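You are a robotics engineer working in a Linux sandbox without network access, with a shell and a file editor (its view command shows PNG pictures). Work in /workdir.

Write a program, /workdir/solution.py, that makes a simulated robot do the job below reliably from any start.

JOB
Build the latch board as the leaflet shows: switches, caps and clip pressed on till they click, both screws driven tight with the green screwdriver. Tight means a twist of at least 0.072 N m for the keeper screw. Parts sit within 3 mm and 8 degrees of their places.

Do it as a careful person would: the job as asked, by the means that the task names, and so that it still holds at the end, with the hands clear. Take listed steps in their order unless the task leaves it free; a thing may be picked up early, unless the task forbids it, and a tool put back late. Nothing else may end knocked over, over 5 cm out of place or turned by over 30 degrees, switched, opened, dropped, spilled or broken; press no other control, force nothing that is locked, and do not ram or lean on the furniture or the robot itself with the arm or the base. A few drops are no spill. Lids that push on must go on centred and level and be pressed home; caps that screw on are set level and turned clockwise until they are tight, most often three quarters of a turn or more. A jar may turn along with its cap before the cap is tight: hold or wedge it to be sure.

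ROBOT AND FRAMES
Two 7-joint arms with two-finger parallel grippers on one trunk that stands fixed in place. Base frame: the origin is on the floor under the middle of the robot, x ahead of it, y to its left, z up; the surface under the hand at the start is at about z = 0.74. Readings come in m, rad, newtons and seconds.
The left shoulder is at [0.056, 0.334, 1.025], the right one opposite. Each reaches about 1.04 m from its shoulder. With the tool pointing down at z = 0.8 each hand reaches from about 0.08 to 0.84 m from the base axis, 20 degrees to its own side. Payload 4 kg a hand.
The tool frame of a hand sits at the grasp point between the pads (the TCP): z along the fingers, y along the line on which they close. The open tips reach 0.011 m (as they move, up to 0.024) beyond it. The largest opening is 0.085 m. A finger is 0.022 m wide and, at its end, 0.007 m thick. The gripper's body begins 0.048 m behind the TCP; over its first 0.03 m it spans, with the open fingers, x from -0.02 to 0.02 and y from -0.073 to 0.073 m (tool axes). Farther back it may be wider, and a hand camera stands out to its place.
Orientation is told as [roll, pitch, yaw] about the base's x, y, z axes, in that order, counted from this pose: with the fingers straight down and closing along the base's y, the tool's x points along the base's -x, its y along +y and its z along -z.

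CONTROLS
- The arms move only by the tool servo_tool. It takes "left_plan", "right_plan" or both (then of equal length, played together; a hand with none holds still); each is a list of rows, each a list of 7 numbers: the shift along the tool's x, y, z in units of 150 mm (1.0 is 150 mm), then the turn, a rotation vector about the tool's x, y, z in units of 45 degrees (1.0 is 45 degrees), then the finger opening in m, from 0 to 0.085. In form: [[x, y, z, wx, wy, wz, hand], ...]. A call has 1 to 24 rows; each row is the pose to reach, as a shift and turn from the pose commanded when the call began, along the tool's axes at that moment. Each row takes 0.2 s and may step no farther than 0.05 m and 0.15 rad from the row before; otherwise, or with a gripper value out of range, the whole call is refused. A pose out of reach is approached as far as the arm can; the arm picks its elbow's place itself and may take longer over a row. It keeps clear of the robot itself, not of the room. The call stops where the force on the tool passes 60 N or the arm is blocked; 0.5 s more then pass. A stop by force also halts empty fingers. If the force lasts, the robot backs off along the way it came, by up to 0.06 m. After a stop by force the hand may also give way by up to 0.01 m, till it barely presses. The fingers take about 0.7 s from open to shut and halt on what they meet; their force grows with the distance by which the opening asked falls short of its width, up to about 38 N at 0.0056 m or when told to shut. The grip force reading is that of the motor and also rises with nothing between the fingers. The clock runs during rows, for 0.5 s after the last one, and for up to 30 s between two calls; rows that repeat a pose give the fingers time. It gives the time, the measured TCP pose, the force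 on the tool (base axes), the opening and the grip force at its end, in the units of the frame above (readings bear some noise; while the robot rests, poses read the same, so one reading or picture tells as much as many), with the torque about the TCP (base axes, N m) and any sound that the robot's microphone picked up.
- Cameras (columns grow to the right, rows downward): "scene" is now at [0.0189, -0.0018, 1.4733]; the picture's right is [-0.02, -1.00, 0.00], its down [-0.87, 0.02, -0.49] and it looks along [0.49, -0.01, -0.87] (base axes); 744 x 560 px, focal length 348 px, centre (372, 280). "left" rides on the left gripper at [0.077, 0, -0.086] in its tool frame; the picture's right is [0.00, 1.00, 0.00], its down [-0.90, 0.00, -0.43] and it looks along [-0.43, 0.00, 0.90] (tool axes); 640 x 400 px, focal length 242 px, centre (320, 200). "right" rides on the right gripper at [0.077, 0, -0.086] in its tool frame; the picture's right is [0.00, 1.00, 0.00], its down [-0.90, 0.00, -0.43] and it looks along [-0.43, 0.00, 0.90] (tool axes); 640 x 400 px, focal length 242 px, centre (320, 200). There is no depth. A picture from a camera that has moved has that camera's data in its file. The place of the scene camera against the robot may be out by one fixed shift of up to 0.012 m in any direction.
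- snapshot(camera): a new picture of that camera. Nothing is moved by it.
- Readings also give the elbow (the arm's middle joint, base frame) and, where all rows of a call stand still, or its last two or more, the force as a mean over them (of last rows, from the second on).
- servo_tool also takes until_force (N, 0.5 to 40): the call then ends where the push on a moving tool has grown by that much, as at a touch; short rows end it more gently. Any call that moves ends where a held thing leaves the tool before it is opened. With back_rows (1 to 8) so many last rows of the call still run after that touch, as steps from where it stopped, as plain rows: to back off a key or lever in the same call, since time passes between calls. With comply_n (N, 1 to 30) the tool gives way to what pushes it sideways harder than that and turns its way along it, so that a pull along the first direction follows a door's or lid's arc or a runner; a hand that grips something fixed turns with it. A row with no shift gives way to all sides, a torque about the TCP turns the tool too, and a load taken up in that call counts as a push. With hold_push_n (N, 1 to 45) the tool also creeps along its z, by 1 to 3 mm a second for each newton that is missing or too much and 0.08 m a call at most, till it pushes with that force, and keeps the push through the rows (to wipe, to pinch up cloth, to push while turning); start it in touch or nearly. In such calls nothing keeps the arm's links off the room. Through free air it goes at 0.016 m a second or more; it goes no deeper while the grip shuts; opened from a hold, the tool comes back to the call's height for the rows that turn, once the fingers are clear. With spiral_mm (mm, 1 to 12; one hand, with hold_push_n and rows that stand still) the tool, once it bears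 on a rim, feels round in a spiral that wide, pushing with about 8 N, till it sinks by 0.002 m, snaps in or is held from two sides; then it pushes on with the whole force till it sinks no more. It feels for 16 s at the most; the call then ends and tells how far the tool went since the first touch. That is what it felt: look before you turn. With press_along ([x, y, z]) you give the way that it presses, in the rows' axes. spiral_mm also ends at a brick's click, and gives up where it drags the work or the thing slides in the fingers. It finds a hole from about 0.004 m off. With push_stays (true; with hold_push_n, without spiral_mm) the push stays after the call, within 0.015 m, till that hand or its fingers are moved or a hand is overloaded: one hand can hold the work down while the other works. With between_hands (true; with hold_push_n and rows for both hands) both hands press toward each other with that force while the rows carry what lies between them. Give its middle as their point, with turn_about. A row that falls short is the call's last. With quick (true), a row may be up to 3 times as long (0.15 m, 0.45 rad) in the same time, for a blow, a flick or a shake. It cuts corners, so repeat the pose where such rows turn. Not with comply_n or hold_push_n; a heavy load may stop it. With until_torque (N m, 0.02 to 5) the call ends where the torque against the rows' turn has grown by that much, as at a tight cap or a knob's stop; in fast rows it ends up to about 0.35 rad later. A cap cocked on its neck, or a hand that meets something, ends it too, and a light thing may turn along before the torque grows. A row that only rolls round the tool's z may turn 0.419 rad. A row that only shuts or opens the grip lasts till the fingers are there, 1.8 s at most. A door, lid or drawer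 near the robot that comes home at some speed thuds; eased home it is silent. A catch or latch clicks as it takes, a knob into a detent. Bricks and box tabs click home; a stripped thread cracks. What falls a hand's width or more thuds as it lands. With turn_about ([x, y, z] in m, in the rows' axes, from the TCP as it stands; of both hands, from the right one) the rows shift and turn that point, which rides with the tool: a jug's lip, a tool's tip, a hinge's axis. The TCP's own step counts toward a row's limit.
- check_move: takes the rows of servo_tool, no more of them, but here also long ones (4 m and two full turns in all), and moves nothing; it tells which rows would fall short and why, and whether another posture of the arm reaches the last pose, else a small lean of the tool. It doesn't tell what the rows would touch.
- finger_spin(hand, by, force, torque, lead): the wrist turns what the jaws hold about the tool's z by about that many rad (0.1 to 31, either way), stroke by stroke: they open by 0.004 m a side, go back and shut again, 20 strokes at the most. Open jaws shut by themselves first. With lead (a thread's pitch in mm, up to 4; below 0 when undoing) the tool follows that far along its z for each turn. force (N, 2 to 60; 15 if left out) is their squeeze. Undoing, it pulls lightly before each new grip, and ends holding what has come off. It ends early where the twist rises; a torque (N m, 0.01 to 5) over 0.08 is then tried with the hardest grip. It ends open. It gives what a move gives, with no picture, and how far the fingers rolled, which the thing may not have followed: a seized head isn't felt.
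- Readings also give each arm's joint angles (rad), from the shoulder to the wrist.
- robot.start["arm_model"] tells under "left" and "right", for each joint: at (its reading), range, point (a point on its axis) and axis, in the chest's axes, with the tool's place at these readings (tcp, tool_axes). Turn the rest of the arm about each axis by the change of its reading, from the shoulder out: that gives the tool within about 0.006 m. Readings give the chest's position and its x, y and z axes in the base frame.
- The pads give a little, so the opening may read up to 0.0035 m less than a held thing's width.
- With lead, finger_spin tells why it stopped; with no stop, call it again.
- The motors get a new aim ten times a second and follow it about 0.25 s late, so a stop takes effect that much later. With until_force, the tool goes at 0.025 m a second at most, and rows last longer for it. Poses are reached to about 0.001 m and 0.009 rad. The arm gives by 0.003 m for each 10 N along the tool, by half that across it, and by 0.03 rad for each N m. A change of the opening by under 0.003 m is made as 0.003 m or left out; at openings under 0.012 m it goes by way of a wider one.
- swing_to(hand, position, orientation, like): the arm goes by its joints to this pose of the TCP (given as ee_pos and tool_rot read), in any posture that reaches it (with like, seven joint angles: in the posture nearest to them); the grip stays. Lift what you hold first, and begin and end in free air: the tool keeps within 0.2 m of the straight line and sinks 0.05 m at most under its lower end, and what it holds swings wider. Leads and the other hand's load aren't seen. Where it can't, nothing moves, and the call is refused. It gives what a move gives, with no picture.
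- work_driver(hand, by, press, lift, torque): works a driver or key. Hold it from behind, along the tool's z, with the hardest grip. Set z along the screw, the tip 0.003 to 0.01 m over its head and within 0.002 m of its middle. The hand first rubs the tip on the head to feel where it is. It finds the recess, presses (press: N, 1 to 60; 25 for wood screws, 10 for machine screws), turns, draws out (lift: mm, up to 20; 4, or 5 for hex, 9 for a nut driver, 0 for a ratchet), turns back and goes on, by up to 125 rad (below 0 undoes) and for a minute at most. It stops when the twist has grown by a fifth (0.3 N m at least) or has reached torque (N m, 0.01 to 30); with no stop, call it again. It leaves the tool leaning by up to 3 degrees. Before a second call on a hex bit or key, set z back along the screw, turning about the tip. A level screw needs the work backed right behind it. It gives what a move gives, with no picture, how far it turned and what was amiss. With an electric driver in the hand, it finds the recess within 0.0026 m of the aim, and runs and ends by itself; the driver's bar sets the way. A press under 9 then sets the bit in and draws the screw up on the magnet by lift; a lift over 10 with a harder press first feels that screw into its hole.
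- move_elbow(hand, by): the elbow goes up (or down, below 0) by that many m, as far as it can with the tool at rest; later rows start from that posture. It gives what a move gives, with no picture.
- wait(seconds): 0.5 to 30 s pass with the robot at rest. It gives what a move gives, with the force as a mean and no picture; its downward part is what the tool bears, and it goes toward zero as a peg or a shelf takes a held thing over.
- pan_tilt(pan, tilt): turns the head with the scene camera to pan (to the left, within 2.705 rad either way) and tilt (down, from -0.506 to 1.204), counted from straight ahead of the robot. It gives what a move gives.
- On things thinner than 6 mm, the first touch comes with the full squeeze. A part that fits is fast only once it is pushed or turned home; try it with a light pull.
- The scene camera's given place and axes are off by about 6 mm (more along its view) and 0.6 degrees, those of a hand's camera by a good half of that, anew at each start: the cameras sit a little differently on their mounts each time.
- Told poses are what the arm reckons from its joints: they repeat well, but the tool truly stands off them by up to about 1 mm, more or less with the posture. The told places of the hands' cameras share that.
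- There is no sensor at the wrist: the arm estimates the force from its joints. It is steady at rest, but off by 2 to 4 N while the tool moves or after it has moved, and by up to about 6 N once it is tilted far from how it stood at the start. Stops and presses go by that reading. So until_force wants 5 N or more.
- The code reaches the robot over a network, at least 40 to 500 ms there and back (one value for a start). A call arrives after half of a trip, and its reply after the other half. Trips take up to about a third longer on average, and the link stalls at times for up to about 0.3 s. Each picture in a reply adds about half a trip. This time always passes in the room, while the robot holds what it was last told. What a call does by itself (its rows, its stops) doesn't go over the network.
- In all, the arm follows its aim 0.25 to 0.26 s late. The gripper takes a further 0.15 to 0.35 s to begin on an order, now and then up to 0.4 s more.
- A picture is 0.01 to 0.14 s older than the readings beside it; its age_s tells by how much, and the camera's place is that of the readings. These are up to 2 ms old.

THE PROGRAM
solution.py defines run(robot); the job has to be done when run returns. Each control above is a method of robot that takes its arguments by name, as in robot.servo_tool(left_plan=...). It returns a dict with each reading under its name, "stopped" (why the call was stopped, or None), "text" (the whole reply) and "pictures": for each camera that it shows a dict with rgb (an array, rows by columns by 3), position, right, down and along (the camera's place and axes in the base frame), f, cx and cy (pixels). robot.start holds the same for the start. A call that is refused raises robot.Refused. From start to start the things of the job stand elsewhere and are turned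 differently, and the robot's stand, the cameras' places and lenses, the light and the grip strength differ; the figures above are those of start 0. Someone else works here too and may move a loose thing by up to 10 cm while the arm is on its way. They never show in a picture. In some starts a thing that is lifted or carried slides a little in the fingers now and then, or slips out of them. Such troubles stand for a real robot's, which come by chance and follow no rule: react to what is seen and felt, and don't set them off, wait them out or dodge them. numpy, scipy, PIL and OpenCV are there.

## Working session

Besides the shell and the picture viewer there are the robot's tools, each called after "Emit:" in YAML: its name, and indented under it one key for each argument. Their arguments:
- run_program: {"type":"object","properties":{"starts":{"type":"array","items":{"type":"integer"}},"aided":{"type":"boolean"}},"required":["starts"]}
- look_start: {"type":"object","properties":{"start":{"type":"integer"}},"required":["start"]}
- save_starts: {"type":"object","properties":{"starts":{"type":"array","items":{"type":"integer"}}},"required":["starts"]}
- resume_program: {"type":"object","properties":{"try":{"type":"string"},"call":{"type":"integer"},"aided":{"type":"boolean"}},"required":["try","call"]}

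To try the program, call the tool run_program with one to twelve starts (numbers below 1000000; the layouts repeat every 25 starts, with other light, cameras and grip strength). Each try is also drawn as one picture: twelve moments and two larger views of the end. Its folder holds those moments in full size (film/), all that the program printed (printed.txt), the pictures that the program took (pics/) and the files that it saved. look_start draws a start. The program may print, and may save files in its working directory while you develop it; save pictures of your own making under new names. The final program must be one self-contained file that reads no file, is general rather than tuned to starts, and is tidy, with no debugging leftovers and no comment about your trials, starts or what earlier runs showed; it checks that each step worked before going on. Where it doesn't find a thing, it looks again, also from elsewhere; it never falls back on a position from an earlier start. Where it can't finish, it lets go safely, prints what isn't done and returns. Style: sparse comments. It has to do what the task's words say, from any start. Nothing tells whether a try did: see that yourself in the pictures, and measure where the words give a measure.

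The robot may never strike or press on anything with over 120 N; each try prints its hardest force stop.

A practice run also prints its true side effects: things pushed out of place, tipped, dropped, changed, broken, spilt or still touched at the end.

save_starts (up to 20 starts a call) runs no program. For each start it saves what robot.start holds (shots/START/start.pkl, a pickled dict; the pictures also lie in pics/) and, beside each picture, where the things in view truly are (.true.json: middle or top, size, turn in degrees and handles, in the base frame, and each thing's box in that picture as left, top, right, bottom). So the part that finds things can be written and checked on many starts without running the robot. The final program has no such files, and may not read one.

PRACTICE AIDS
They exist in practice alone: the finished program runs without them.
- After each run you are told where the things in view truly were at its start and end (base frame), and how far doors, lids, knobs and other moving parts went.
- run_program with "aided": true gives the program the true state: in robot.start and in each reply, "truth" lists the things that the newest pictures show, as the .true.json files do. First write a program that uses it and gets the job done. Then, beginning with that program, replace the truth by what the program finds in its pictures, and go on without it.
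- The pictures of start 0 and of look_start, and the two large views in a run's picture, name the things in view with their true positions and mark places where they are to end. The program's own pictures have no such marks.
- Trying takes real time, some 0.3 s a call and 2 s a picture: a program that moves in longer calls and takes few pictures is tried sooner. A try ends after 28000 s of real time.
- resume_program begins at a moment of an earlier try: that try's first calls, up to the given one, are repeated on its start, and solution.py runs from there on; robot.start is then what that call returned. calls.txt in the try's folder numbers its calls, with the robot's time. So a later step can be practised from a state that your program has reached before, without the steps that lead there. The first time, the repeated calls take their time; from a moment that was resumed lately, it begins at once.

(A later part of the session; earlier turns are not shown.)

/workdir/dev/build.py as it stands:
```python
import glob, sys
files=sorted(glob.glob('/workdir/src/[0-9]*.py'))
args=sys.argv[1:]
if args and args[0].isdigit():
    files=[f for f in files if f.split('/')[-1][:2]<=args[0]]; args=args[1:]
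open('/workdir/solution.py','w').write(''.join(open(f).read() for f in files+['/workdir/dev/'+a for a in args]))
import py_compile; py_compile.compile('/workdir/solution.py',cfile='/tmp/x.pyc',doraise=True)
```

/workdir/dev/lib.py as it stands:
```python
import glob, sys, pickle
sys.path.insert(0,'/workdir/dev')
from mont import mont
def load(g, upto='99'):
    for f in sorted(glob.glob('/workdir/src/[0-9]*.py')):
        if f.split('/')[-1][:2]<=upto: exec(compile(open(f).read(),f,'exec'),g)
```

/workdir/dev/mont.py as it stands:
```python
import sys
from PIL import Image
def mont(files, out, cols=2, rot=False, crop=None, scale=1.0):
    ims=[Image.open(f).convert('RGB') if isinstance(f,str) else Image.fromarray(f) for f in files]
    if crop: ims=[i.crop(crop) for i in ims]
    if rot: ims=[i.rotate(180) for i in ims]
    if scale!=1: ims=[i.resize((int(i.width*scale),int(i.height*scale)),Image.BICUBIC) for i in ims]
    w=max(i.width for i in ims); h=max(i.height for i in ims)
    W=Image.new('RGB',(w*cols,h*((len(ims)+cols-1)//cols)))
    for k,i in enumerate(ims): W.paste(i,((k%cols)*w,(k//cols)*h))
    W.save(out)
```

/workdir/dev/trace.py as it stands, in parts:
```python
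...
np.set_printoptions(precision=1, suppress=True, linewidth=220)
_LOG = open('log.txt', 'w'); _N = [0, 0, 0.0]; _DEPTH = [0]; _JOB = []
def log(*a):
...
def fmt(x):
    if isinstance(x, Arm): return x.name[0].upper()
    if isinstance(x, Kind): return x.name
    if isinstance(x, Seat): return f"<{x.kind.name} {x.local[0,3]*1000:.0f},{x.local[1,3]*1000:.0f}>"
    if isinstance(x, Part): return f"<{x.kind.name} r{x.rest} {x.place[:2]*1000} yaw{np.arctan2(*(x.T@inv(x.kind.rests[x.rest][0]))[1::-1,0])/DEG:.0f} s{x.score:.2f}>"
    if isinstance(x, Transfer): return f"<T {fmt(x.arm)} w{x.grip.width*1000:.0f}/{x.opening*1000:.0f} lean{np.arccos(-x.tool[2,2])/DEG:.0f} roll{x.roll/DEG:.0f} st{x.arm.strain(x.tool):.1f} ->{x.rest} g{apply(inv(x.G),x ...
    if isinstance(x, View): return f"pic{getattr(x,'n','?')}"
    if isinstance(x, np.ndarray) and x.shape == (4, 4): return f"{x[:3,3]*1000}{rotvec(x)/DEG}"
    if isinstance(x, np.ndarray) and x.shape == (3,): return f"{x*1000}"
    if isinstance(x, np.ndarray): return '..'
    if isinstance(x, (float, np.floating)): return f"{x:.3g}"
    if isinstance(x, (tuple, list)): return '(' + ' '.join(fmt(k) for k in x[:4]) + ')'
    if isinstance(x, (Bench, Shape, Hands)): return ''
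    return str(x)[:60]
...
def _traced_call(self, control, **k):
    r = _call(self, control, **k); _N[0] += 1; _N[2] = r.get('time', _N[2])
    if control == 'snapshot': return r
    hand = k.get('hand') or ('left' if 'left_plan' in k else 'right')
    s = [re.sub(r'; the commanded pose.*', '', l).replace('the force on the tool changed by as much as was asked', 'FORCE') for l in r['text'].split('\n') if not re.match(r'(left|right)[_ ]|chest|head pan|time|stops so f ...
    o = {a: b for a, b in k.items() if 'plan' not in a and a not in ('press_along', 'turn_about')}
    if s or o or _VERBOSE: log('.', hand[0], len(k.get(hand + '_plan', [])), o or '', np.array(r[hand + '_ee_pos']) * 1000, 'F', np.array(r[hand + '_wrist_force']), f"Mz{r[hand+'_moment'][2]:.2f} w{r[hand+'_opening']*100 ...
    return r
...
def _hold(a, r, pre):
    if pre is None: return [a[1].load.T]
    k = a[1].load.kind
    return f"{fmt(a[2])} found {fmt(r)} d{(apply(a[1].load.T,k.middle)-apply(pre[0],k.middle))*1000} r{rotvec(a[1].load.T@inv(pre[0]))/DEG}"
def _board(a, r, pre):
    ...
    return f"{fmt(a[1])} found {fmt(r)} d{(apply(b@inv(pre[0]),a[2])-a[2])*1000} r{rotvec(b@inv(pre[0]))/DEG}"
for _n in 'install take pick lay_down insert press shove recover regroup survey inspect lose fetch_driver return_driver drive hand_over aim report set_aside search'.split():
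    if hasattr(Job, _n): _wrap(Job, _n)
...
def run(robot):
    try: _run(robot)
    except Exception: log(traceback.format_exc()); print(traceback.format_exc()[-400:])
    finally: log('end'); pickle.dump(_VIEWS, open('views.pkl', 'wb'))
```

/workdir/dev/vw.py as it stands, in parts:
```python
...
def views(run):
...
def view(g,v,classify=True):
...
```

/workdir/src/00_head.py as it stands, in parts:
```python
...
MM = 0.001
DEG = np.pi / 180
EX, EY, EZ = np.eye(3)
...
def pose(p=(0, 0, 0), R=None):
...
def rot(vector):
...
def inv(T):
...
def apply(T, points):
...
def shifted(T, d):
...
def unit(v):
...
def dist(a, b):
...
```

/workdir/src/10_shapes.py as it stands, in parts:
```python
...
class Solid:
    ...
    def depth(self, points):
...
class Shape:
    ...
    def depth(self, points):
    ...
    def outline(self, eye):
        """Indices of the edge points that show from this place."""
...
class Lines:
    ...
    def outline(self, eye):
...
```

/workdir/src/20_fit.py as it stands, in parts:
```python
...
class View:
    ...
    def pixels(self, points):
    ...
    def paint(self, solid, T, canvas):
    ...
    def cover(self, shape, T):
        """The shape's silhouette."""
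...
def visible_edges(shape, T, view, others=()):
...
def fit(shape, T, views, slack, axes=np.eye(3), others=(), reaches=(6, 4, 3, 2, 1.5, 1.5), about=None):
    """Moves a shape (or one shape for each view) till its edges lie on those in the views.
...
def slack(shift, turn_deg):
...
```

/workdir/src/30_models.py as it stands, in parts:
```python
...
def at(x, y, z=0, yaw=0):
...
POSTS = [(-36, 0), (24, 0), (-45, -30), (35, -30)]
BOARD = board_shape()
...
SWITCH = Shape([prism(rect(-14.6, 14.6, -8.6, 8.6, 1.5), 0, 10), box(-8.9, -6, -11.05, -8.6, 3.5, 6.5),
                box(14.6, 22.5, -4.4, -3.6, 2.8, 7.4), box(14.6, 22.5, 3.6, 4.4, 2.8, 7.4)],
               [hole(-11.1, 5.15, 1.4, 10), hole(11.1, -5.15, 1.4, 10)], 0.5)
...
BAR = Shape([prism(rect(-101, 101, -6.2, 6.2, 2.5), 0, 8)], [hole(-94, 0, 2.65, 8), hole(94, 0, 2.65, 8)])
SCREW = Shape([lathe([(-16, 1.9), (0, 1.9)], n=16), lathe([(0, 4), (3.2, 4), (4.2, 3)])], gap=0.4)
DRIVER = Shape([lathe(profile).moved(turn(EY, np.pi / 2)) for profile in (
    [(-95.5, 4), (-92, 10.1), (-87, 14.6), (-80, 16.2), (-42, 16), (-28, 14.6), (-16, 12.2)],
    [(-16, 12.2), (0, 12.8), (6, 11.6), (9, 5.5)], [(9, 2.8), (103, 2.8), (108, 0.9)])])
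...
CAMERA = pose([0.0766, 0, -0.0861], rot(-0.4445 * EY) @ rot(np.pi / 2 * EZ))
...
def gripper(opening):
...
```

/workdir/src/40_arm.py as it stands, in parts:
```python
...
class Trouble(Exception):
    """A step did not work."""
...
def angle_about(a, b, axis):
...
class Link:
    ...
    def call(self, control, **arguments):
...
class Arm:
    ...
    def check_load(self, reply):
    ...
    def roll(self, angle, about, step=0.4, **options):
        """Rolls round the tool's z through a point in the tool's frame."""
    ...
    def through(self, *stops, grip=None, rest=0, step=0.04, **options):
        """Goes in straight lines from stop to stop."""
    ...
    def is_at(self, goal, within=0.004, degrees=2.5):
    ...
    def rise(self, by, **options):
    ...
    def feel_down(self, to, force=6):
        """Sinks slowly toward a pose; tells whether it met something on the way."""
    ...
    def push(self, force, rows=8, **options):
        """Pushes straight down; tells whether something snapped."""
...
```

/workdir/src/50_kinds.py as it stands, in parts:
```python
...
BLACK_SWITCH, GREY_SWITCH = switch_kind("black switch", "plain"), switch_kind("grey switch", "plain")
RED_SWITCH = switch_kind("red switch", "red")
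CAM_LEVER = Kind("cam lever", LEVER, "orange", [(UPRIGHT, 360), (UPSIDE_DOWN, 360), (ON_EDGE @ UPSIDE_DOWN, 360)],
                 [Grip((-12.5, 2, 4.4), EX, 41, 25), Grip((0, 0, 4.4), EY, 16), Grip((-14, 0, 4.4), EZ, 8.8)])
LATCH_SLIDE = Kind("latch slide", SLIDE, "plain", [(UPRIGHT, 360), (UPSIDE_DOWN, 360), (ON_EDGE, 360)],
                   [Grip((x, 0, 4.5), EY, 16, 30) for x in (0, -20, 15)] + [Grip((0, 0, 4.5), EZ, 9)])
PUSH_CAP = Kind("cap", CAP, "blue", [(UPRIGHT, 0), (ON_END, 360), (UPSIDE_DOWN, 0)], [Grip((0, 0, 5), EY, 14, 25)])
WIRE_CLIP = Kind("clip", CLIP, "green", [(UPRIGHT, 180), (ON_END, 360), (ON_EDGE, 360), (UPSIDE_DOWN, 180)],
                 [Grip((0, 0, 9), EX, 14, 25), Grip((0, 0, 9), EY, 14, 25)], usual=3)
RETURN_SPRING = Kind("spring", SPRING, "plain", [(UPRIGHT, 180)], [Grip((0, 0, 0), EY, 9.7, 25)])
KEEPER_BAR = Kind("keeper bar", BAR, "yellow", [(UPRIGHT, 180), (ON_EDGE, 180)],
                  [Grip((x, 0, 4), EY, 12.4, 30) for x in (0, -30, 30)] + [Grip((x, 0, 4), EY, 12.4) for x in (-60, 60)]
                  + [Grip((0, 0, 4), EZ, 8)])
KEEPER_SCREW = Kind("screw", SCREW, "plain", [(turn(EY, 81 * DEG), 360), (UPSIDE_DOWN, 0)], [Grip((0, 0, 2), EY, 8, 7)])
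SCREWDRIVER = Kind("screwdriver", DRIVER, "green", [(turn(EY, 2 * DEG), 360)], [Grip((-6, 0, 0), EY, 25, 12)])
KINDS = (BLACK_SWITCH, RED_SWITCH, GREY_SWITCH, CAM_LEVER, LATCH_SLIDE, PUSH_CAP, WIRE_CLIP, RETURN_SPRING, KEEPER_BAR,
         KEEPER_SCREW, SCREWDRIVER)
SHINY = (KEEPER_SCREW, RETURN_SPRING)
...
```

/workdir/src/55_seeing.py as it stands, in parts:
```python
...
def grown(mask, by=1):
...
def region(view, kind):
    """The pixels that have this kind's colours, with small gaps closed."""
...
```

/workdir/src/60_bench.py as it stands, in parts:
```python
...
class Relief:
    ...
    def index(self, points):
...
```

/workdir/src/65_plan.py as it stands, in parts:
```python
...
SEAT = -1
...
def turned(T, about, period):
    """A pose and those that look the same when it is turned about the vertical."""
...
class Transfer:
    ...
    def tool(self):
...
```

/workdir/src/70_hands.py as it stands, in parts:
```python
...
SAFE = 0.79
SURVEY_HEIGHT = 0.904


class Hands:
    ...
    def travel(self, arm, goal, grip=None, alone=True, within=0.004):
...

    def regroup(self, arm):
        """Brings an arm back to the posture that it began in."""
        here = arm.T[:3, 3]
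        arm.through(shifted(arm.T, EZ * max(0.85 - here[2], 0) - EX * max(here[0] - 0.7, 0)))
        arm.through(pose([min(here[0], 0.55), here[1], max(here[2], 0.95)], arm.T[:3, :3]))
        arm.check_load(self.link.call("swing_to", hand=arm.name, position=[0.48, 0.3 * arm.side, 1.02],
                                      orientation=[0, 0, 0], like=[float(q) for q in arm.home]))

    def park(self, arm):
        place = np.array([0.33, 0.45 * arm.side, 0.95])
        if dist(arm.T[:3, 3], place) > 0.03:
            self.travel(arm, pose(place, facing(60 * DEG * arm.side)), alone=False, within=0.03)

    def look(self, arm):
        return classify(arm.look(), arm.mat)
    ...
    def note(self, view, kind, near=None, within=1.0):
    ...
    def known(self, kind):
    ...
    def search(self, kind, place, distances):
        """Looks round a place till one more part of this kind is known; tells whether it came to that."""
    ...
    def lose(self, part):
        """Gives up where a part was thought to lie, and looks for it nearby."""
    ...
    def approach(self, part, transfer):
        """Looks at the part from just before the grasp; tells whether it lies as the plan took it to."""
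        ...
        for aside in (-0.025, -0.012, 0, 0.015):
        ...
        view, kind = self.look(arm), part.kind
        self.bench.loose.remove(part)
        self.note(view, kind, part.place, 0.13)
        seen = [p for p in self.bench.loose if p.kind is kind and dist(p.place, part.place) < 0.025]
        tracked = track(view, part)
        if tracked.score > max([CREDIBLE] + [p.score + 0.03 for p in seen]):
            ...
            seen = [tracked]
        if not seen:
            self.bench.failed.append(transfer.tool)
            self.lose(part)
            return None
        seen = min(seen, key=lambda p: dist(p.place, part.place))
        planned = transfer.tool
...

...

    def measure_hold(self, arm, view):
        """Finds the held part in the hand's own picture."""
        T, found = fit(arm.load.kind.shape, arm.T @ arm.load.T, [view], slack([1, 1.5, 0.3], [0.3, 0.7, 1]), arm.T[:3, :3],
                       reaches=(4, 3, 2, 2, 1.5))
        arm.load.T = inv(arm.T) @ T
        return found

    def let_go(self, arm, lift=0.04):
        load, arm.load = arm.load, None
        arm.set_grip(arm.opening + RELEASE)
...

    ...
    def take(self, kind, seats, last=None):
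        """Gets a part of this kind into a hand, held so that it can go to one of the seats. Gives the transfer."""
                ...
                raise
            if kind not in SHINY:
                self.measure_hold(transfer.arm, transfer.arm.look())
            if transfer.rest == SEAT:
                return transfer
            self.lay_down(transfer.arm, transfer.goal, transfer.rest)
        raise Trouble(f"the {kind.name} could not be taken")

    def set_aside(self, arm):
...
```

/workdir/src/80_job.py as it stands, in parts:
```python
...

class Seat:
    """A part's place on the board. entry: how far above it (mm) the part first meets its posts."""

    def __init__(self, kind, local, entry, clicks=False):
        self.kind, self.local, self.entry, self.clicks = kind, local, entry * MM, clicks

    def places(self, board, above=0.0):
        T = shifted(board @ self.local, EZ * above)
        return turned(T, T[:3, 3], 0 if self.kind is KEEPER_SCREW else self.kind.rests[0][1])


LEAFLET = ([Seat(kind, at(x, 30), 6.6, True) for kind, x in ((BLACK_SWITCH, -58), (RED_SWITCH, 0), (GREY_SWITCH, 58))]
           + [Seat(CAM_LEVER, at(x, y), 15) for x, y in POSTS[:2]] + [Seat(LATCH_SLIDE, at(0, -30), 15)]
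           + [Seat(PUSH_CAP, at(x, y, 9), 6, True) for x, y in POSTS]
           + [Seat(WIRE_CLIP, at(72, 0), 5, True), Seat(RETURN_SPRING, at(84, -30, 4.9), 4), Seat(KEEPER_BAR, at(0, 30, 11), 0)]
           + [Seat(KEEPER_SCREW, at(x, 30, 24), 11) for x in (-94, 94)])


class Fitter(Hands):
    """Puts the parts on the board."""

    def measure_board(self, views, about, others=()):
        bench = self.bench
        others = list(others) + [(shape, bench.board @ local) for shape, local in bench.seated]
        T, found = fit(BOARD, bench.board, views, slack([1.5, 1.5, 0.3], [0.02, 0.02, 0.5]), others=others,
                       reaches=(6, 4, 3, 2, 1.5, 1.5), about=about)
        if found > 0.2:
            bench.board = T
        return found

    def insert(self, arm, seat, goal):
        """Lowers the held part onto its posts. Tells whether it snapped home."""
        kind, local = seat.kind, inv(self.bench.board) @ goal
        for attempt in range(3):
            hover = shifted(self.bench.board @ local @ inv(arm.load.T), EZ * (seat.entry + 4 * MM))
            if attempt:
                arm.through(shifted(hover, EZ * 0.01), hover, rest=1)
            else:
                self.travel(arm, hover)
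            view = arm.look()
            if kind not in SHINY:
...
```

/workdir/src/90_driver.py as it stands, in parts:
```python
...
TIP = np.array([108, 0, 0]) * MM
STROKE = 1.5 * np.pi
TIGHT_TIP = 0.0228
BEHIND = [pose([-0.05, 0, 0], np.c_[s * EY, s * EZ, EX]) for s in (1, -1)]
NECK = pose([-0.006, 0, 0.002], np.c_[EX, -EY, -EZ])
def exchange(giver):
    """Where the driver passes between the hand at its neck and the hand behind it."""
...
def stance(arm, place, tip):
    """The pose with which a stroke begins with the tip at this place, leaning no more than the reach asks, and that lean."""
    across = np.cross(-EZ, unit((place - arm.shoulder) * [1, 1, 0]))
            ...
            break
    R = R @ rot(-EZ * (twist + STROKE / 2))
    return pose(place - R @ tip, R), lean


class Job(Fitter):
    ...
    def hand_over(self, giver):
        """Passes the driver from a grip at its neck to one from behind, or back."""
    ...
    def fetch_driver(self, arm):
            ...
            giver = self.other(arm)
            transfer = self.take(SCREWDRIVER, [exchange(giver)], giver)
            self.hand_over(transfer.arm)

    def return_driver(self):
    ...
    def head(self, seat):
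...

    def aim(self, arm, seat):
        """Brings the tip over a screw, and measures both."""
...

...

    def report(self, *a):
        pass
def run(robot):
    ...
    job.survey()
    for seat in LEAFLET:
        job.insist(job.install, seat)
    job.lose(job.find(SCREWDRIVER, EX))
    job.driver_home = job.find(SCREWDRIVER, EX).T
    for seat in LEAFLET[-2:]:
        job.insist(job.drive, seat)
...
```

```bash
cd /workdir; python - <<'E'
def sub(f,a,b):
    s=open(f).read(); assert s.count(a)==1,(f,a,s.count(a)); open(f,'w').write(s.replace(a,b))
f='src/10_shapes.py'
sub(f,"""        if np.linalg.norm(np.cross(unit(points - eye), self.corners.mean(0) - eye), axis=1).min() > \\
                np.linalg.norm(np.ptp(self.corners, axis=0)):
""","""        miss = np.linalg.norm(np.cross(unit(points - eye), self.corners.mean(0) - eye), axis=1).min()
        if miss > np.linalg.norm(np.ptp(self.corners, axis=0)) or self.depth(eye) > 0:
""")
f='src/20_fit.py'
s=open(f).read()
s+='''

def fit_from(steps, shape, T, views, slack, axes, others=()):
    """A fit from this pose, unless one from a step (mm) aside is clearly better."""
    fits = [fit(shape, shifted(T, axes @ step * MM), views, slack, axes, others, (4, 3, 2, 2, 1.5))
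            for step in np.vstack([[0, 0, 0], steps])]
    return max(fits, key=lambda f: f[1] + 0.05 * (f is fits[0]))
'''
open(f,'w').write(s)
E
cat > /tmp/q.py <<'E'
import sys; sys.path.insert(0,'/workdir/dev')
from vw import *
from lib import load
load(globals())
np.set_printoptions(precision=1,suppress=True)
K={k.name:k for k in KINDS}
NAMES = {'clip': 'wire clip', 'cap': 'push cap', 'spring': 'spring', 'screw': 'keeper screw', 'black switch': 'black micro', 'red switch': 'red micro', 'grey switch': 'grey micro'}
SL=[(x,0,z) for x in (-3,0,3) for z in (-3,0,3) if x or z]
for r in (0,2,3,5):
    V=views(f'020_start{r}')
    for n,v in V.items():
        if v['load'] and v['load'][0]!='screwdriver':
            k=K[v['load'][0]]; w=view(globals(),v,False); T0=v['T']@v['load'][1]; R=v['T'][:3,:3]
            T,f=fit_from(SL,k.shape,T0,[w],slack([1,1.5,0.3],[0.3,0.7,1]),R)
            d=(apply(T,k.middle)-apply(T0,k.middle))@R*1000
            c=[t for t in v['truth'] if NAMES.get(k.name,k.name) in t['name'] and dist(t['centre'],apply(T0,k.middle))<0.03]
            tr=(c[0]['centre']-apply(T0,k.middle))@R*1000 if c else None
            if k in SHINY or np.linalg.norm(d)>1.3 or f<0.35: print(r,n,k.name,f'{f:.2f}',d,tr)
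E
OMP_NUM_THREADS=1 python /tmp/q.py
```

```text
0 131 cam lever 0.61 [ 0.2  1.4 -0.1] [ 1.1 -0.4 -0.9]
0 145 cam lever 0.61 [-1.2  0.2  3. ] [0.7 0.3 0.5]
0 147 cam lever 0.57 [-1.8  0.1  2.8] [-0.2  1.2 -0.3]
0 267 clip 0.61 [-2.6 -0.1  3.1] [-0.4  0.3  0.1]
0 281 clip 0.56 [-2.1  0.   3.2] [-0.1 -0.4 -0. ]
0 283 clip 0.43 [-1.9 -0.   3.2] [1.3 0.4 0.2]
0 302 spring 0.56 [0.8 0.  0. ] [ 0.6 -1.  -0.9]
0 345 screw 0.50 [-0.9  0.5 -0.1] [ 0.5  0.2 -1.9]
0 362 screw 0.62 [ 0.   0.2 -0. ] [ 0.2 -0.1 -1.3]
0 368 screw 0.57 [ 0.1  0.2 -0. ] [ 0.8 -0.5 -1.2]
2 109 grey switch 0.31 [1.9 0.1 0.2] [ 2.9 -1.5 -0.2]
2 111 grey switch 0.29 [ 0.2  0.1 -0. ] [ 0.8 -0.6 -0.5]
2 240 clip 0.56 [-2.6 -0.2  3.2] [-1.4  0.   0.6]
2 253 clip 0.76 [-2.8 -0.   3.1] [ 0.1  0.6 -0.8]
2 271 spring 0.31 [ 0.4  0.1 -3. ] [-0.1 -0.4 -0.8]
2 312 screw 0.42 [-1.  -0.4 -0.1] [-0.7  0.1 -1.6]
2 329 screw 0.50 [0.8 0.1 0.1] [0.6 0.1 0.1]
3 118 cam lever 0.61 [-2.2 -0.2 -0. ] [-1.3  0.  -0.6]
3 133 cam lever 0.51 [ 2.2 -0.   0.2] [ 3.2 -0.5 -0.4]
3 148 latch slide 0.62 [0.  0.  3.3] [-0.   0.2  3.3]
3 204 cap 0.31 [ 0.1 -0.1  0. ] [ 0.8  0.  -1. ]
3 251 clip 0.73 [-2.4  0.   3.1] [ 0.2 -0.   0.5]
3 253 clip 0.57 [-2.6  0.   3. ] [-0.5  0.5 -0.1]
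3 268 spring 0.35 [ 0.2 -0.1  0. ] [ 0.8  0.5 -0.5]
3 299 screw 0.49 [-0.2  0.3  0. ] [0.7 0.2 0.4]
3 366 screw 0.60 [0.6 0.3 0. ] [-0.1 -0.1 -1.4]
3 372 screw 0.60 [0.6 0.3 0. ] [ 0.5  0.5 -1.3]
3 378 screw 0.63 [0.6 0.4 0. ] [ 0.8  0.5 -1.9]
3 394 screw 0.62 [0.  0.3 0. ] [-1.3 -0.4 -0.9]
3 400 screw 0.63 [-0.   0.3  0. ] [-0.6  0.5 -0.6]
3 406 screw 0.60 [-0.2  0.3 -0. ] [-0.6  0.6 -0.6]
5 238 cap 0.39 [ 2.1 -0.1 -3.1] [ 1.6  0.4 -0.6]
5 259 clip 0.59 [-2.9  0.1  3.1] [ 0.1 -0.1  0.5]
5 272 clip 0.64 [-2.4 -0.   3. ] [ 0.4 -0.4 -1. ]
5 288 spring 0.46 [-1.2  0.3  3. ] [-0.  -0.2  0.4]
5 316 screw 0.51 [-0.1  0.1 -0. ] [-0.1 -0.8 -0.6]
5 330 screw 0.56 [ 0.1  0.6 -0. ] [ 0.1  0.3 -0.4]
```

```bash
cd /workdir; cat > /tmp/q.py <<'E'
import sys; sys.path.insert(0,'/workdir/dev')
from vw import *
from lib import load
load(globals())
import re,collections
np.set_printoptions(precision=2,suppress=True)
res=collections.defaultdict(list)
for r in (0,2,3,5):
    V=views(f'020_start{r}'); L=open(f'runs/020_start{r}/log.txt').read().split('\n')
    done=[];cur=None;seq=[]
    for l in L:
        m=re.search(r' install  <([a-z ]+) (-?\d+),(-?\d+)>',l)
        if m: cur=[i for i,s in enumerate(LEAFLET) if s.kind.name==m.group(1) and abs(s.local[0,3]*1000-int(m.group(2)))<1 and abs(s.local[1,3]*1000-int(m.group(3)))<1][0]
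        if '= verify' in l: seq.append((int(l.split()[0]),cur))
    for n,cur in seq:
        v=V[n]; w=view(globals(),v); B=v['board']
        for i,s in enumerate(LEAFLET):
            if i<cur: continue
            P=B@s.local; others=[(t.kind.shape,B@t.local) for t in LEAFLET[:cur+(i>cur)]]
            if dist(P[:3,3],w.eye)>0.2: continue
            if len(visible_edges(s.kind.shape,P,w,others))<0.5*len(s.kind.shape.outline(apply(inv(P),w.eye))): continue
            T,f=fit_from([(0,0,3),(0,0,6)],s.kind.shape,P,[w],slack([1.5,1.5,1],[1,1,2]),B[:3,:3],others)
            body=(w.cover(s.kind.shape,T)>0)&(w.blind==0)
            sh=region(w,s.kind)[body].mean()
            res[s.kind.name,i==cur].append((f,sh,np.median(w.shade[body]),abs(T[2,3]-P[2,3])*1000,dist(T[:2,3],P[:2,3])*1000))
for k in sorted(res):
    a=np.array(res[k]); print(k,len(a),a.min(0),a.max(0))
E
OMP_NUM_THREADS=1 python /tmp/q.py
```

```text
('black switch', True) 8 [ 0.41  1.   -1.32  0.28  0.19] [ 0.62  1.   -1.01  1.84  1.49]
('cam lever', False) 28 [0.06 0.   0.24 0.   0.2 ] [0.13 0.   0.45 0.5  1.99]
('cam lever', True) 8 [ 0.59  0.79 -0.58  0.77  0.3 ] [ 0.68  0.89 -0.27  1.33  1.16]
('cap', False) 104 [ 0.05  0.   -1.58  0.    0.05] [0.39 0.   0.5  6.46 2.58]
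('cap', True) 17 [ 0.38  0.66 -0.96  0.03  0.08] [ 0.61  0.96 -0.32  1.45  1.58]
('clip', False) 23 [0.08 0.   0.   0.   0.13] [0.28 0.   0.55 6.06 2.06]
('clip', True) 4 [ 0.55  0.67 -0.78  0.91  1.15] [ 0.62  0.76 -0.57  2.07  1.48]
('grey switch', False) 8 [0.28 0.98 0.24 0.05 0.5 ] [0.48 1.   0.42 5.59 2.31]
('grey switch', True) 8 [ 0.46  0.99 -0.25  0.22  0.14] [0.59 1.   0.05 2.89 1.29]
('keeper bar', False) 53 [ 0.05  0.   -0.36  0.01  0.1 ] [0.36 0.1  0.25 6.45 2.31]
('keeper bar', True) 4 [ 0.76  0.84 -0.08  0.37  0.49] [0.88 0.9  0.04 1.28 0.98]
('latch slide', False) 19 [0.07 0.76 0.41 0.11 0.34] [0.25 0.88 0.6  6.29 2.26]
('latch slide', True) 4 [ 0.63  0.96 -1.24  0.61  0.7 ] [ 0.69  0.97 -1.1   1.5   1.26]
('red switch', False) 8 [0.26 0.   0.24 0.11 0.27] [0.35 0.   0.36 0.47 1.57]
('red switch', True) 8 [ 0.53  0.76 -0.79  0.39  0.15] [ 0.6   0.92 -0.2   1.12  1.75]
('screw', False) 61 [ 0.06  0.   -0.87  0.    0.06] [0.3  1.   0.46 3.21 1.73]
('screw', True) 8 [ 0.36  0.22 -0.22  0.04  0.05] [0.66 0.37 0.23 2.86 1.41]
('spring', False) 23 [ 0.16  0.41 -0.23  0.07  0.23] [0.72 1.   0.25 5.99 1.47]
('spring', True) 4 [ 0.32  0.97 -0.22  0.    0.23] [ 0.47  1.   -0.1   6.06  0.59]
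```

```bash
cd /workdir; python - <<'E'
s=open('/tmp/q.py').read()
s=s.replace("if i<cur: continue","if i<cur or s.kind not in SHINY: continue")
s=s.replace("T,f=fit_from([(0,0,3),(0,0,6)],","T,f=fit_from(np.zeros((0,3)),")
s=s.replace("sh=region(w,s.kind)[body].mean()","""top=s.kind.shape.solids[-1]; c=np.zeros(w.blind.shape,np.uint8); w.paint(top,T,c); core=~grown(c==0,2 if s.kind is RETURN_SPRING else 1)&(w.blind==0)
            g=np.linalg.norm(np.dstack(w.slopes),axis=2)/(w.rgb.mean(2)+10); sh=np.median(g[core])
            if i==cur: ims.append(cv2.resize(cv2.getRectSubPix(w.rgb.astype('u1'),(70,70),tuple(w.pixels(P[:3,3]))),None,fx=2.3,fy=2.3))""")
s=s.replace("res=coll","ims=[]\nres=coll")+"mont(ims,'/tmp/a.png',6)\n"
open('/tmp/q.py','w').write(s)
E
OMP_NUM_THREADS=1 python /tmp/q.py
```

```text
('screw', False) 61 [ 0.06  0.01 -0.87  0.    0.05] [0.3  0.24 0.46 0.74 1.73]
('screw', True) 8 [ 0.35  0.2  -0.22  0.04  0.05] [0.66 0.47 0.17 0.25 0.96]
('spring', False) 23 [ 0.16  0.04 -0.23  0.07  0.23] [0.72 0.27 0.25 1.05 1.47]
('spring', True) 4 [ 0.32  0.26 -0.22  0.    0.23] [ 0.44  0.4  -0.1   0.5   1.22]
```

View /tmp/a.png

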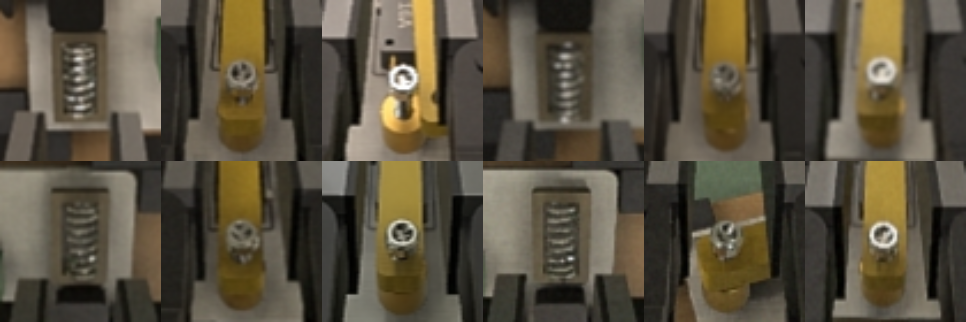

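```bash
cd /workdir; python - <<'E'
def sub(f,a,b):
    s=open(f).read(); assert s.count(a)==1,(f,a,s.count(a)); open(f,'w').write(s.replace(a,b))
def cut(f,a,b,new):
    s=open(f).read(); i=s.index(a); j=s.index(b,i) if b else len(s); open(f,'w').write(s[:i]+new+s[j:])
f='src/55_seeing.py'
s=open(f).read()
s+='''

def looks_like(view, kind, T):
    """Whether what shows at this pose on the board has the part's colour, its shade or its glitter."""
    cover = view.cover(kind.shape, T) > 0
    body, ring = (mask & (view.blind == 0) for mask in (~grown(~cover, 2), grown(cover, 8) & ~cover))
    if not body.any():
        return False
    if kind in SHINY:
        return np.median(np.linalg.norm(np.dstack(view.slopes)[body], axis=1) / (view.rgb[body].mean(1) + 10)) > 0.14
    if kind.tint == "plain":
        return np.median(view.shade[body]) < np.percentile(view.shade[ring], 75) - 0.17
    return region(view, kind)[body].mean() > 0.4
'''
open(f,'w').write(s)
f='src/70_hands.py'
cut(f,'    def regroup(','    def park(','''    def regroup(self, arm):
        """Brings an arm back to the posture that it began in."""
        x, y, z = arm.T[:3, 3]
        arm.through(pose([min(x, 0.7), y, max(z, 0.85)], arm.T[:3, :3]))
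        for stop, end in itertools.product(([min(x, 0.55), y, 0.95], [0.55, 0.3 * arm.side, 1.05]), (0.48, 0.62)):
            arm.through(pose(stop, arm.T[:3, :3]))
            try:
                reply = self.link.call("swing_to", hand=arm.name, position=[end, 0.3 * arm.side, 1.02], orientation=[0, 0, 0],
                                       like=[float(q) for q in arm.home])
            except Trouble:
                continue
            return arm.check_load(reply)

''')
sub(f,'''        self.bench.loose.remove(part)
        self.note(view, kind, part.place, 0.13)
''','''        self.bench.loose.remove(part)
        others = len(self.known(kind))
        self.note(view, kind, part.place, 0.13)
''')
sub(f,'''        if not seen:
            self.bench.failed.append(transfer.tool)
            self.lose(part)
            return None
''','''        if len(self.known(kind)) == others and not seen:
            self.bench.failed.append(transfer.tool)
            self.lose(part)
        if not seen:
            return None
''')
cut(f,'    def measure_hold(','    def let_go(','''    def measure_hold(self, arm, view):
        """Finds the held part in the hand's own picture; tells how far it is from where it was thought to be."""
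        load, R = arm.load, arm.T[:3, :3]
        freedom = slack([2, 1, 1], [0.3, 1, 0.3]) if load.kind is SCREWDRIVER else slack([1, 1.5, 0.4], [0.3, 0.7, 1])
        before, sight = load.place, unit(load.place - CAMERA[:3, 3])
        load.T = inv(arm.T) @ fit_from(SLIDES, load.kind.shape, arm.T @ load.T, [view], freedom, R, R @ sight)[0]
        return float(np.linalg.norm(np.cross(load.place - before, sight) * [0, 1, 0]))

''')
sub(f,"SURVEY_HEIGHT = 0.904\n","SURVEY_HEIGHT = 0.904\nSLIDES = [(3, 0, 0), (-3, 0, 0), (0, 0, 3), (0, 0, -3), (3, 0, 3), (-3, 0, -3)]\n")
sub(f,'''            if kind not in SHINY:
                self.measure_hold(transfer.arm, transfer.arm.look())
            if transfer.rest == SEAT:
                return transfer
''','''            if transfer.rest == SEAT:
                return transfer
            if kind not in SHINY:
                self.measure_hold(transfer.arm, transfer.arm.look())
''')
cut('src/20_fit.py','def fit_from(',None,'''def fit_from(steps, shape, T, views, slack, axes, sight, others=()):
    """A fit from this pose, unless one from a step (mm) aside is clearly better and lies off the line of sight."""
    first, *rest = [fit(shape, shifted(T, axes @ step * MM), views, slack, axes, others, (4, 3, 2, 2, 1.5))
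                    for step in np.vstack([[0, 0, 0], steps])]
    return max([first] + [(P, found) for P, found in rest if found > first[1] + 0.05
                          and np.linalg.norm(np.cross((P - first[0])[:3, 3], sight)) > MM], key=lambda f: f[1])
''')
f='src/80_job.py'
cut(f,'class Seat:',None,'''class Seat:
    """A part's place on the board. entry: how far above it (mm) the part first meets its posts;
    leeway: how far above it the part may come to a stop and still be on them."""

    def __init__(self, kind, local, entry, leeway, clicks=False):
        self.kind, self.local, self.entry, self.leeway, self.clicks = kind, local, entry * MM, leeway * MM, clicks
        self.regrasps = 0

    def places(self, board):
        T = shifted(board @ self.local, EZ * 3.5 * MM * (self.kind is RETURN_SPRING))
        return turned(T, T[:3, 3], 0 if self.kind is KEEPER_SCREW else self.kind.rests[0][1])


def leaflet():
    switches = (BLACK_SWITCH, -58), (RED_SWITCH, 0), (GREY_SWITCH, 58)
    return ([Seat(kind, at(x, 30), 6.6, 3.5, True) for kind, x in switches]
            + [Seat(CAM_LEVER, at(x, y), 15, 2.5) for x, y in POSTS[:2]] + [Seat(LATCH_SLIDE, at(0, -30), 15, 2.5)]
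            + [Seat(PUSH_CAP, at(x, y, 9), 6, 3.5, True) for x, y in POSTS]
            + [Seat(WIRE_CLIP, at(72, 0), 5, 3, True), Seat(RETURN_SPRING, at(84, -30, 4.9), 4, 3)]
            + [Seat(KEEPER_BAR, BAR_SEAT, 0, 3)] + [Seat(KEEPER_SCREW, at(x, 30, 24), 11, 1.5) for x in (-94, 94)])


BAR_SEAT = at(0, 30, 11)
PROBES = [(0, 0), (1.3, 0), (-1.3, 0), (0.7, 1.2), (0.7, -1.2), (2.6, 0), (-0.7, 1.2), (-0.7, -1.2), (-2.6, 0)]


class Fitter(Hands):
    """Puts the parts on the board."""

    def on_board(self, but=None):
        return [(shape, self.bench.board @ local) for shape, local in self.bench.seated if local is not but]

    def measure_board(self, view, about, others=()):
        T, found = fit(BOARD, self.bench.board, [view], slack([1.5, 1.5, 0.3], [0.02, 0.02, 0.5]),
                       others=list(others) + self.on_board(), about=about)
        if found > 0.2:
            self.bench.board = T
        return found

    def hover(self, arm, seat, local):
        """Brings the held part over its seat and measures both. Gives the view and the hand's pose at the seat."""
        self.travel(arm, shifted(self.bench.board @ local @ inv(arm.load.T), EZ * (seat.entry + 6 * MM)))
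        view = arm.look()
        if seat.kind is not RETURN_SPRING and self.measure_hold(arm, view) > 1.5 * MM and seat.regrasps < 2:
            seat.regrasps += 1
            raise Trouble(f"the {seat.kind.name} slid in the fingers")
        self.measure_board(view, (self.bench.board @ local)[:3, 3], [(seat.kind.shape, arm.T @ arm.load.T)])
        return view, self.bench.board @ local @ inv(arm.load.T)

    def thread_bar(self, arm, seat, view, T):
        """Feels a screw into the loose bar's hole and draws the bar over the post. Gives the corrected seat pose."""
        board = self.bench.board
        mouth = apply(board, seat.local[:3, 3] - EZ * 5 * MM)
        bar, _ = fit(BAR, board @ BAR_SEAT, [view], slack([2, 2, 0.2], [0.05, 0.05, 1]), about=mouth,
                     others=[(SCREW, arm.T @ arm.load.T)], reaches=(10, 8, 6, 4, 3, 2, 1.5))
        aside = (apply(bar @ inv(board @ BAR_SEAT), mouth) - mouth) * [1, 1, 0]
        ahead, across = unit(T[:3, 2] * [1, 1, 0]), T[:3, 1]
        for a, b in PROBES:
            P = shifted(T, (a * ahead + b * across) * MM)
            arm.through(shifted(arm.T, EZ * max(P[2, 3] + 0.014 - arm.T[2, 3], 0)), shifted(P, aside + EZ * 0.014), rest=1)
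            arm.feel_down(shifted(P, aside + EZ * 0.005), 5)
            if arm.T[2, 3] - P[2, 3] < 0.007:
                arm.through(shifted(P, EZ * 0.006), step=2 * MM, rest=1)
                return P
        raise Trouble("the screw did not find the bar's hole")

    def insert(self, arm, seat, goal):
        """Lowers the held part onto its posts. Tells whether it snapped home."""
        kind, local = seat.kind, inv(self.bench.board) @ goal
        for _ in range(3):
            view, T = self.hover(arm, seat, local)
            if kind is KEEPER_SCREW:
                T = self.thread_bar(arm, seat, view, T)
            else:
                arm.through(shifted(T, EZ * (seat.entry + 2 * MM)), rest=1)
            arm.feel_down(shifted(T, -EZ * (0 if kind is RETURN_SPRING else 2 * MM)))
            snapped = arm.T[2, 3] - T[2, 3] > seat.leeway and arm.push(5 if kind is KEEPER_SCREW else 10, 3, spiral_mm=3)
            if snapped or arm.T[2, 3] - T[2, 3] < max(seat.leeway, 0.35 * seat.entry * (kind is not KEEPER_SCREW)):
                if seat.clicks and kind.shape is not SWITCH and not snapped:
                    snapped = arm.push(28)
                    arm.rise(MM)
                return snapped
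            arm.rise(seat.entry + 0.008)
        raise Trouble(f"the {kind.name} would not go onto its seat")

    def press(self, arm, seat, R, forces):
        """Presses on a part with the shut fingertips; tells whether it snapped."""
        top = apply(self.bench.board @ seat.local, EZ * seat.kind.shape.corners[:, 2].max())
        tips = np.vstack([gripper(0).solids[k].rings[-1] for k in (5, 9)]) @ R.T
        T = pose(top - tips[tips[:, 2] < tips[:, 2].min() + 0.5 * MM].mean(0), R)
        arm.through(shifted(T, EZ * 0.025), rest=2, grip=0.0)
        arm.through(shifted(T, EZ * 0.008), rest=2)
        arm.feel_down(shifted(T, -EZ * 3 * MM))
        snapped = any(arm.push(force) for force in forces)
        arm.through(shifted(T, EZ * 0.04), rest=1, grip=0.035)
        return snapped

    def verify(self, view, seat):
        """How far the part shows to be from its seat; None if it does not show there."""
        kind, P = seat.kind, self.bench.board @ seat.local
        self.measure_board(view, P[:3, 3], [(kind.shape, P)])
        P = self.bench.board @ seat.local
        T, found = fit_from([(0, 0, 3), (0, 0, 6)], kind.shape, P, [view], slack([1.5, 1.5, 0.5], [1, 1, 2]), P[:3, :3],
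                            unit(P[:3, 3] - view.eye), self.on_board(seat.local))
        if looks_like(view, kind, P if kind in SHINY else T) and found > 0.25:
            return 0.0 if kind is RETURN_SPRING else dist(apply(T, kind.middle), apply(P, kind.middle))
        return None

    def install(self, seat):
        transfer = self.take(seat.kind, seat.places(self.bench.board))
        arm = transfer.arm
        snapped = self.insert(arm, seat, transfer.goal)
        R = arm.T[:3, :3]
        self.let_go(arm, 0.035)
        if seat.clicks and not snapped:
            self.verify(self.look(arm), seat)
            snapped = self.press(arm, seat, R, (30, 38, 45))
        off = self.verify(self.look(arm), seat)
        if off is None or off > 2.5 * MM or seat.clicks and not snapped:
            print("CHECK", seat.kind.name, off, snapped)
        self.bench.failed = []
        self.bench.seated.append((seat.kind.shape, seat.local))
''')
f='src/90_driver.py'
cut(f,'    def aim(','    def report(','''    def aim(self, arm, seat, R):
        """Brings the tip over a screw and measures both. Gives the hand's pose with the tip on the head."""
        def on_head():
            return pose(self.head(seat) - R @ apply(arm.load.T, TIP), R)
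        if arm.is_at(on_head(), 0.02, 10):
            arm.through(shifted(on_head(), EZ * 0.006), rest=1)
        else:
            self.travel(arm, shifted(on_head(), EZ * 0.01))
        view = arm.look()
        self.measure_hold(arm, view)
        self.measure_board(view, self.head(seat), [(DRIVER, arm.T @ arm.load.T)])
        return on_head()

    def drive(self, seat):
        """Turns a screw in, stroke by stroke, till it is tight."""
        leans = {arm: stance(arm, self.head(seat), 0.158 * EZ)[1] for arm in self.arms}
        arm = min(self.arms, key=lambda a: max(leans[a], 3 * DEG) - DEG * a.wields)
        self.fetch_driver(arm)
        R = stance(arm, self.head(seat), apply(arm.load.T, TIP))[0]
        for stroke in range(20):
            T, tip = self.aim(arm, seat, R), apply(arm.load.T, TIP)
            arm.through(shifted(T, EZ * 0.003), rest=1)
            arm.feel_down(shifted(T, -EZ * 0.01), 5)
            tight = all(meets_torque(arm.roll(angle, tip, step, hold_push_n=10, until_torque=torque))
                        for angle, step, torque in ((STROKE, 0.21, 0.3), (0.8, 0.08, 0.22)))
            offset = apply(arm.T, tip) - self.head(seat)
            self.report(stroke, offset, tight)
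            if tight:
                arm.roll(-0.1, tip)
            arm.rise(0.012 - min(offset[2], 0), step=0.004)
            if tight and offset[2] < -2.5 * MM:
                return arm.rise(0.02)
            arm.roll(0.4 - (angle_about(R[:, 0], arm.T[:3, 0], R[:, 2]) + 0.4) % (2 * np.pi), tip)
        raise Trouble("the screw did not come tight")

''')
sub(f,"    R = R @ rot(-EZ * (twist + STROKE / 2))\n    return pose(place - R @ tip, R), lean\n",'''    return R @ rot(-EZ * (twist + STROKE / 2 + 0.2)), lean


def meets_torque(reply):
    return "torque grew" in reply["text"]
''')
sub(f,'"""The pose with which a stroke begins with the tip at this place, leaning no more than the reach asks, and that lean."""','"""How the hand stands as a stroke begins at this place, and its lean, which is no more than the reach asks."""')
sub(f,"TIGHT_TIP = 0.0228\n","")
sub(f,"    for seat in LEAFLET:\n","    seats = leaflet()\n    for seat in seats:\n")
sub(f,"LEAFLET[-2:]","seats[-2:]")
sub(f,"            self.hand_over(transfer.arm)\n","            self.measure_hold(giver, giver.look())\n            self.hand_over(giver)\n")
sub(f,"transfer = self.take(SCREWDRIVER, [exchange(giver)], giver)","self.take(SCREWDRIVER, [exchange(giver)], giver)")
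f='dev/trace.py'
sub(f,"np.arccos(-x.tool[2,2])","np.arccos(min(1,-x.tool[2,2]))")
sub(f,"hand_over aim report","hand_over thread_bar report")
sub(f,"    if control == 'snapshot': return r\n","    if control == 'snapshot': return r\n    _JOINTS.append((_N[0], {a: r[a] for a in r if 'joint angles' in a or 'ee_pos' in a or 'tool_rot' in a}))\n")
sub(f,"_DEPTH = [0];","_DEPTH = [0]; _JOINTS = [];")
sub(f,"finally: log('end');","finally: log('end'); pickle.dump(_JOINTS, open('joints.pkl', 'wb'));")
sub(f,"print(traceback.format_exc()[-400:])","print(traceback.format_exc()[-150:])")
sub(f,"""return f"{fmt(a[2])} found {fmt(r)} d""","""return f"{fmt(a[2])} found {r*1000:.1f} d""")
E
python dev/build.py trace.py && python -c "import solution"
```

```text
(no output)
```

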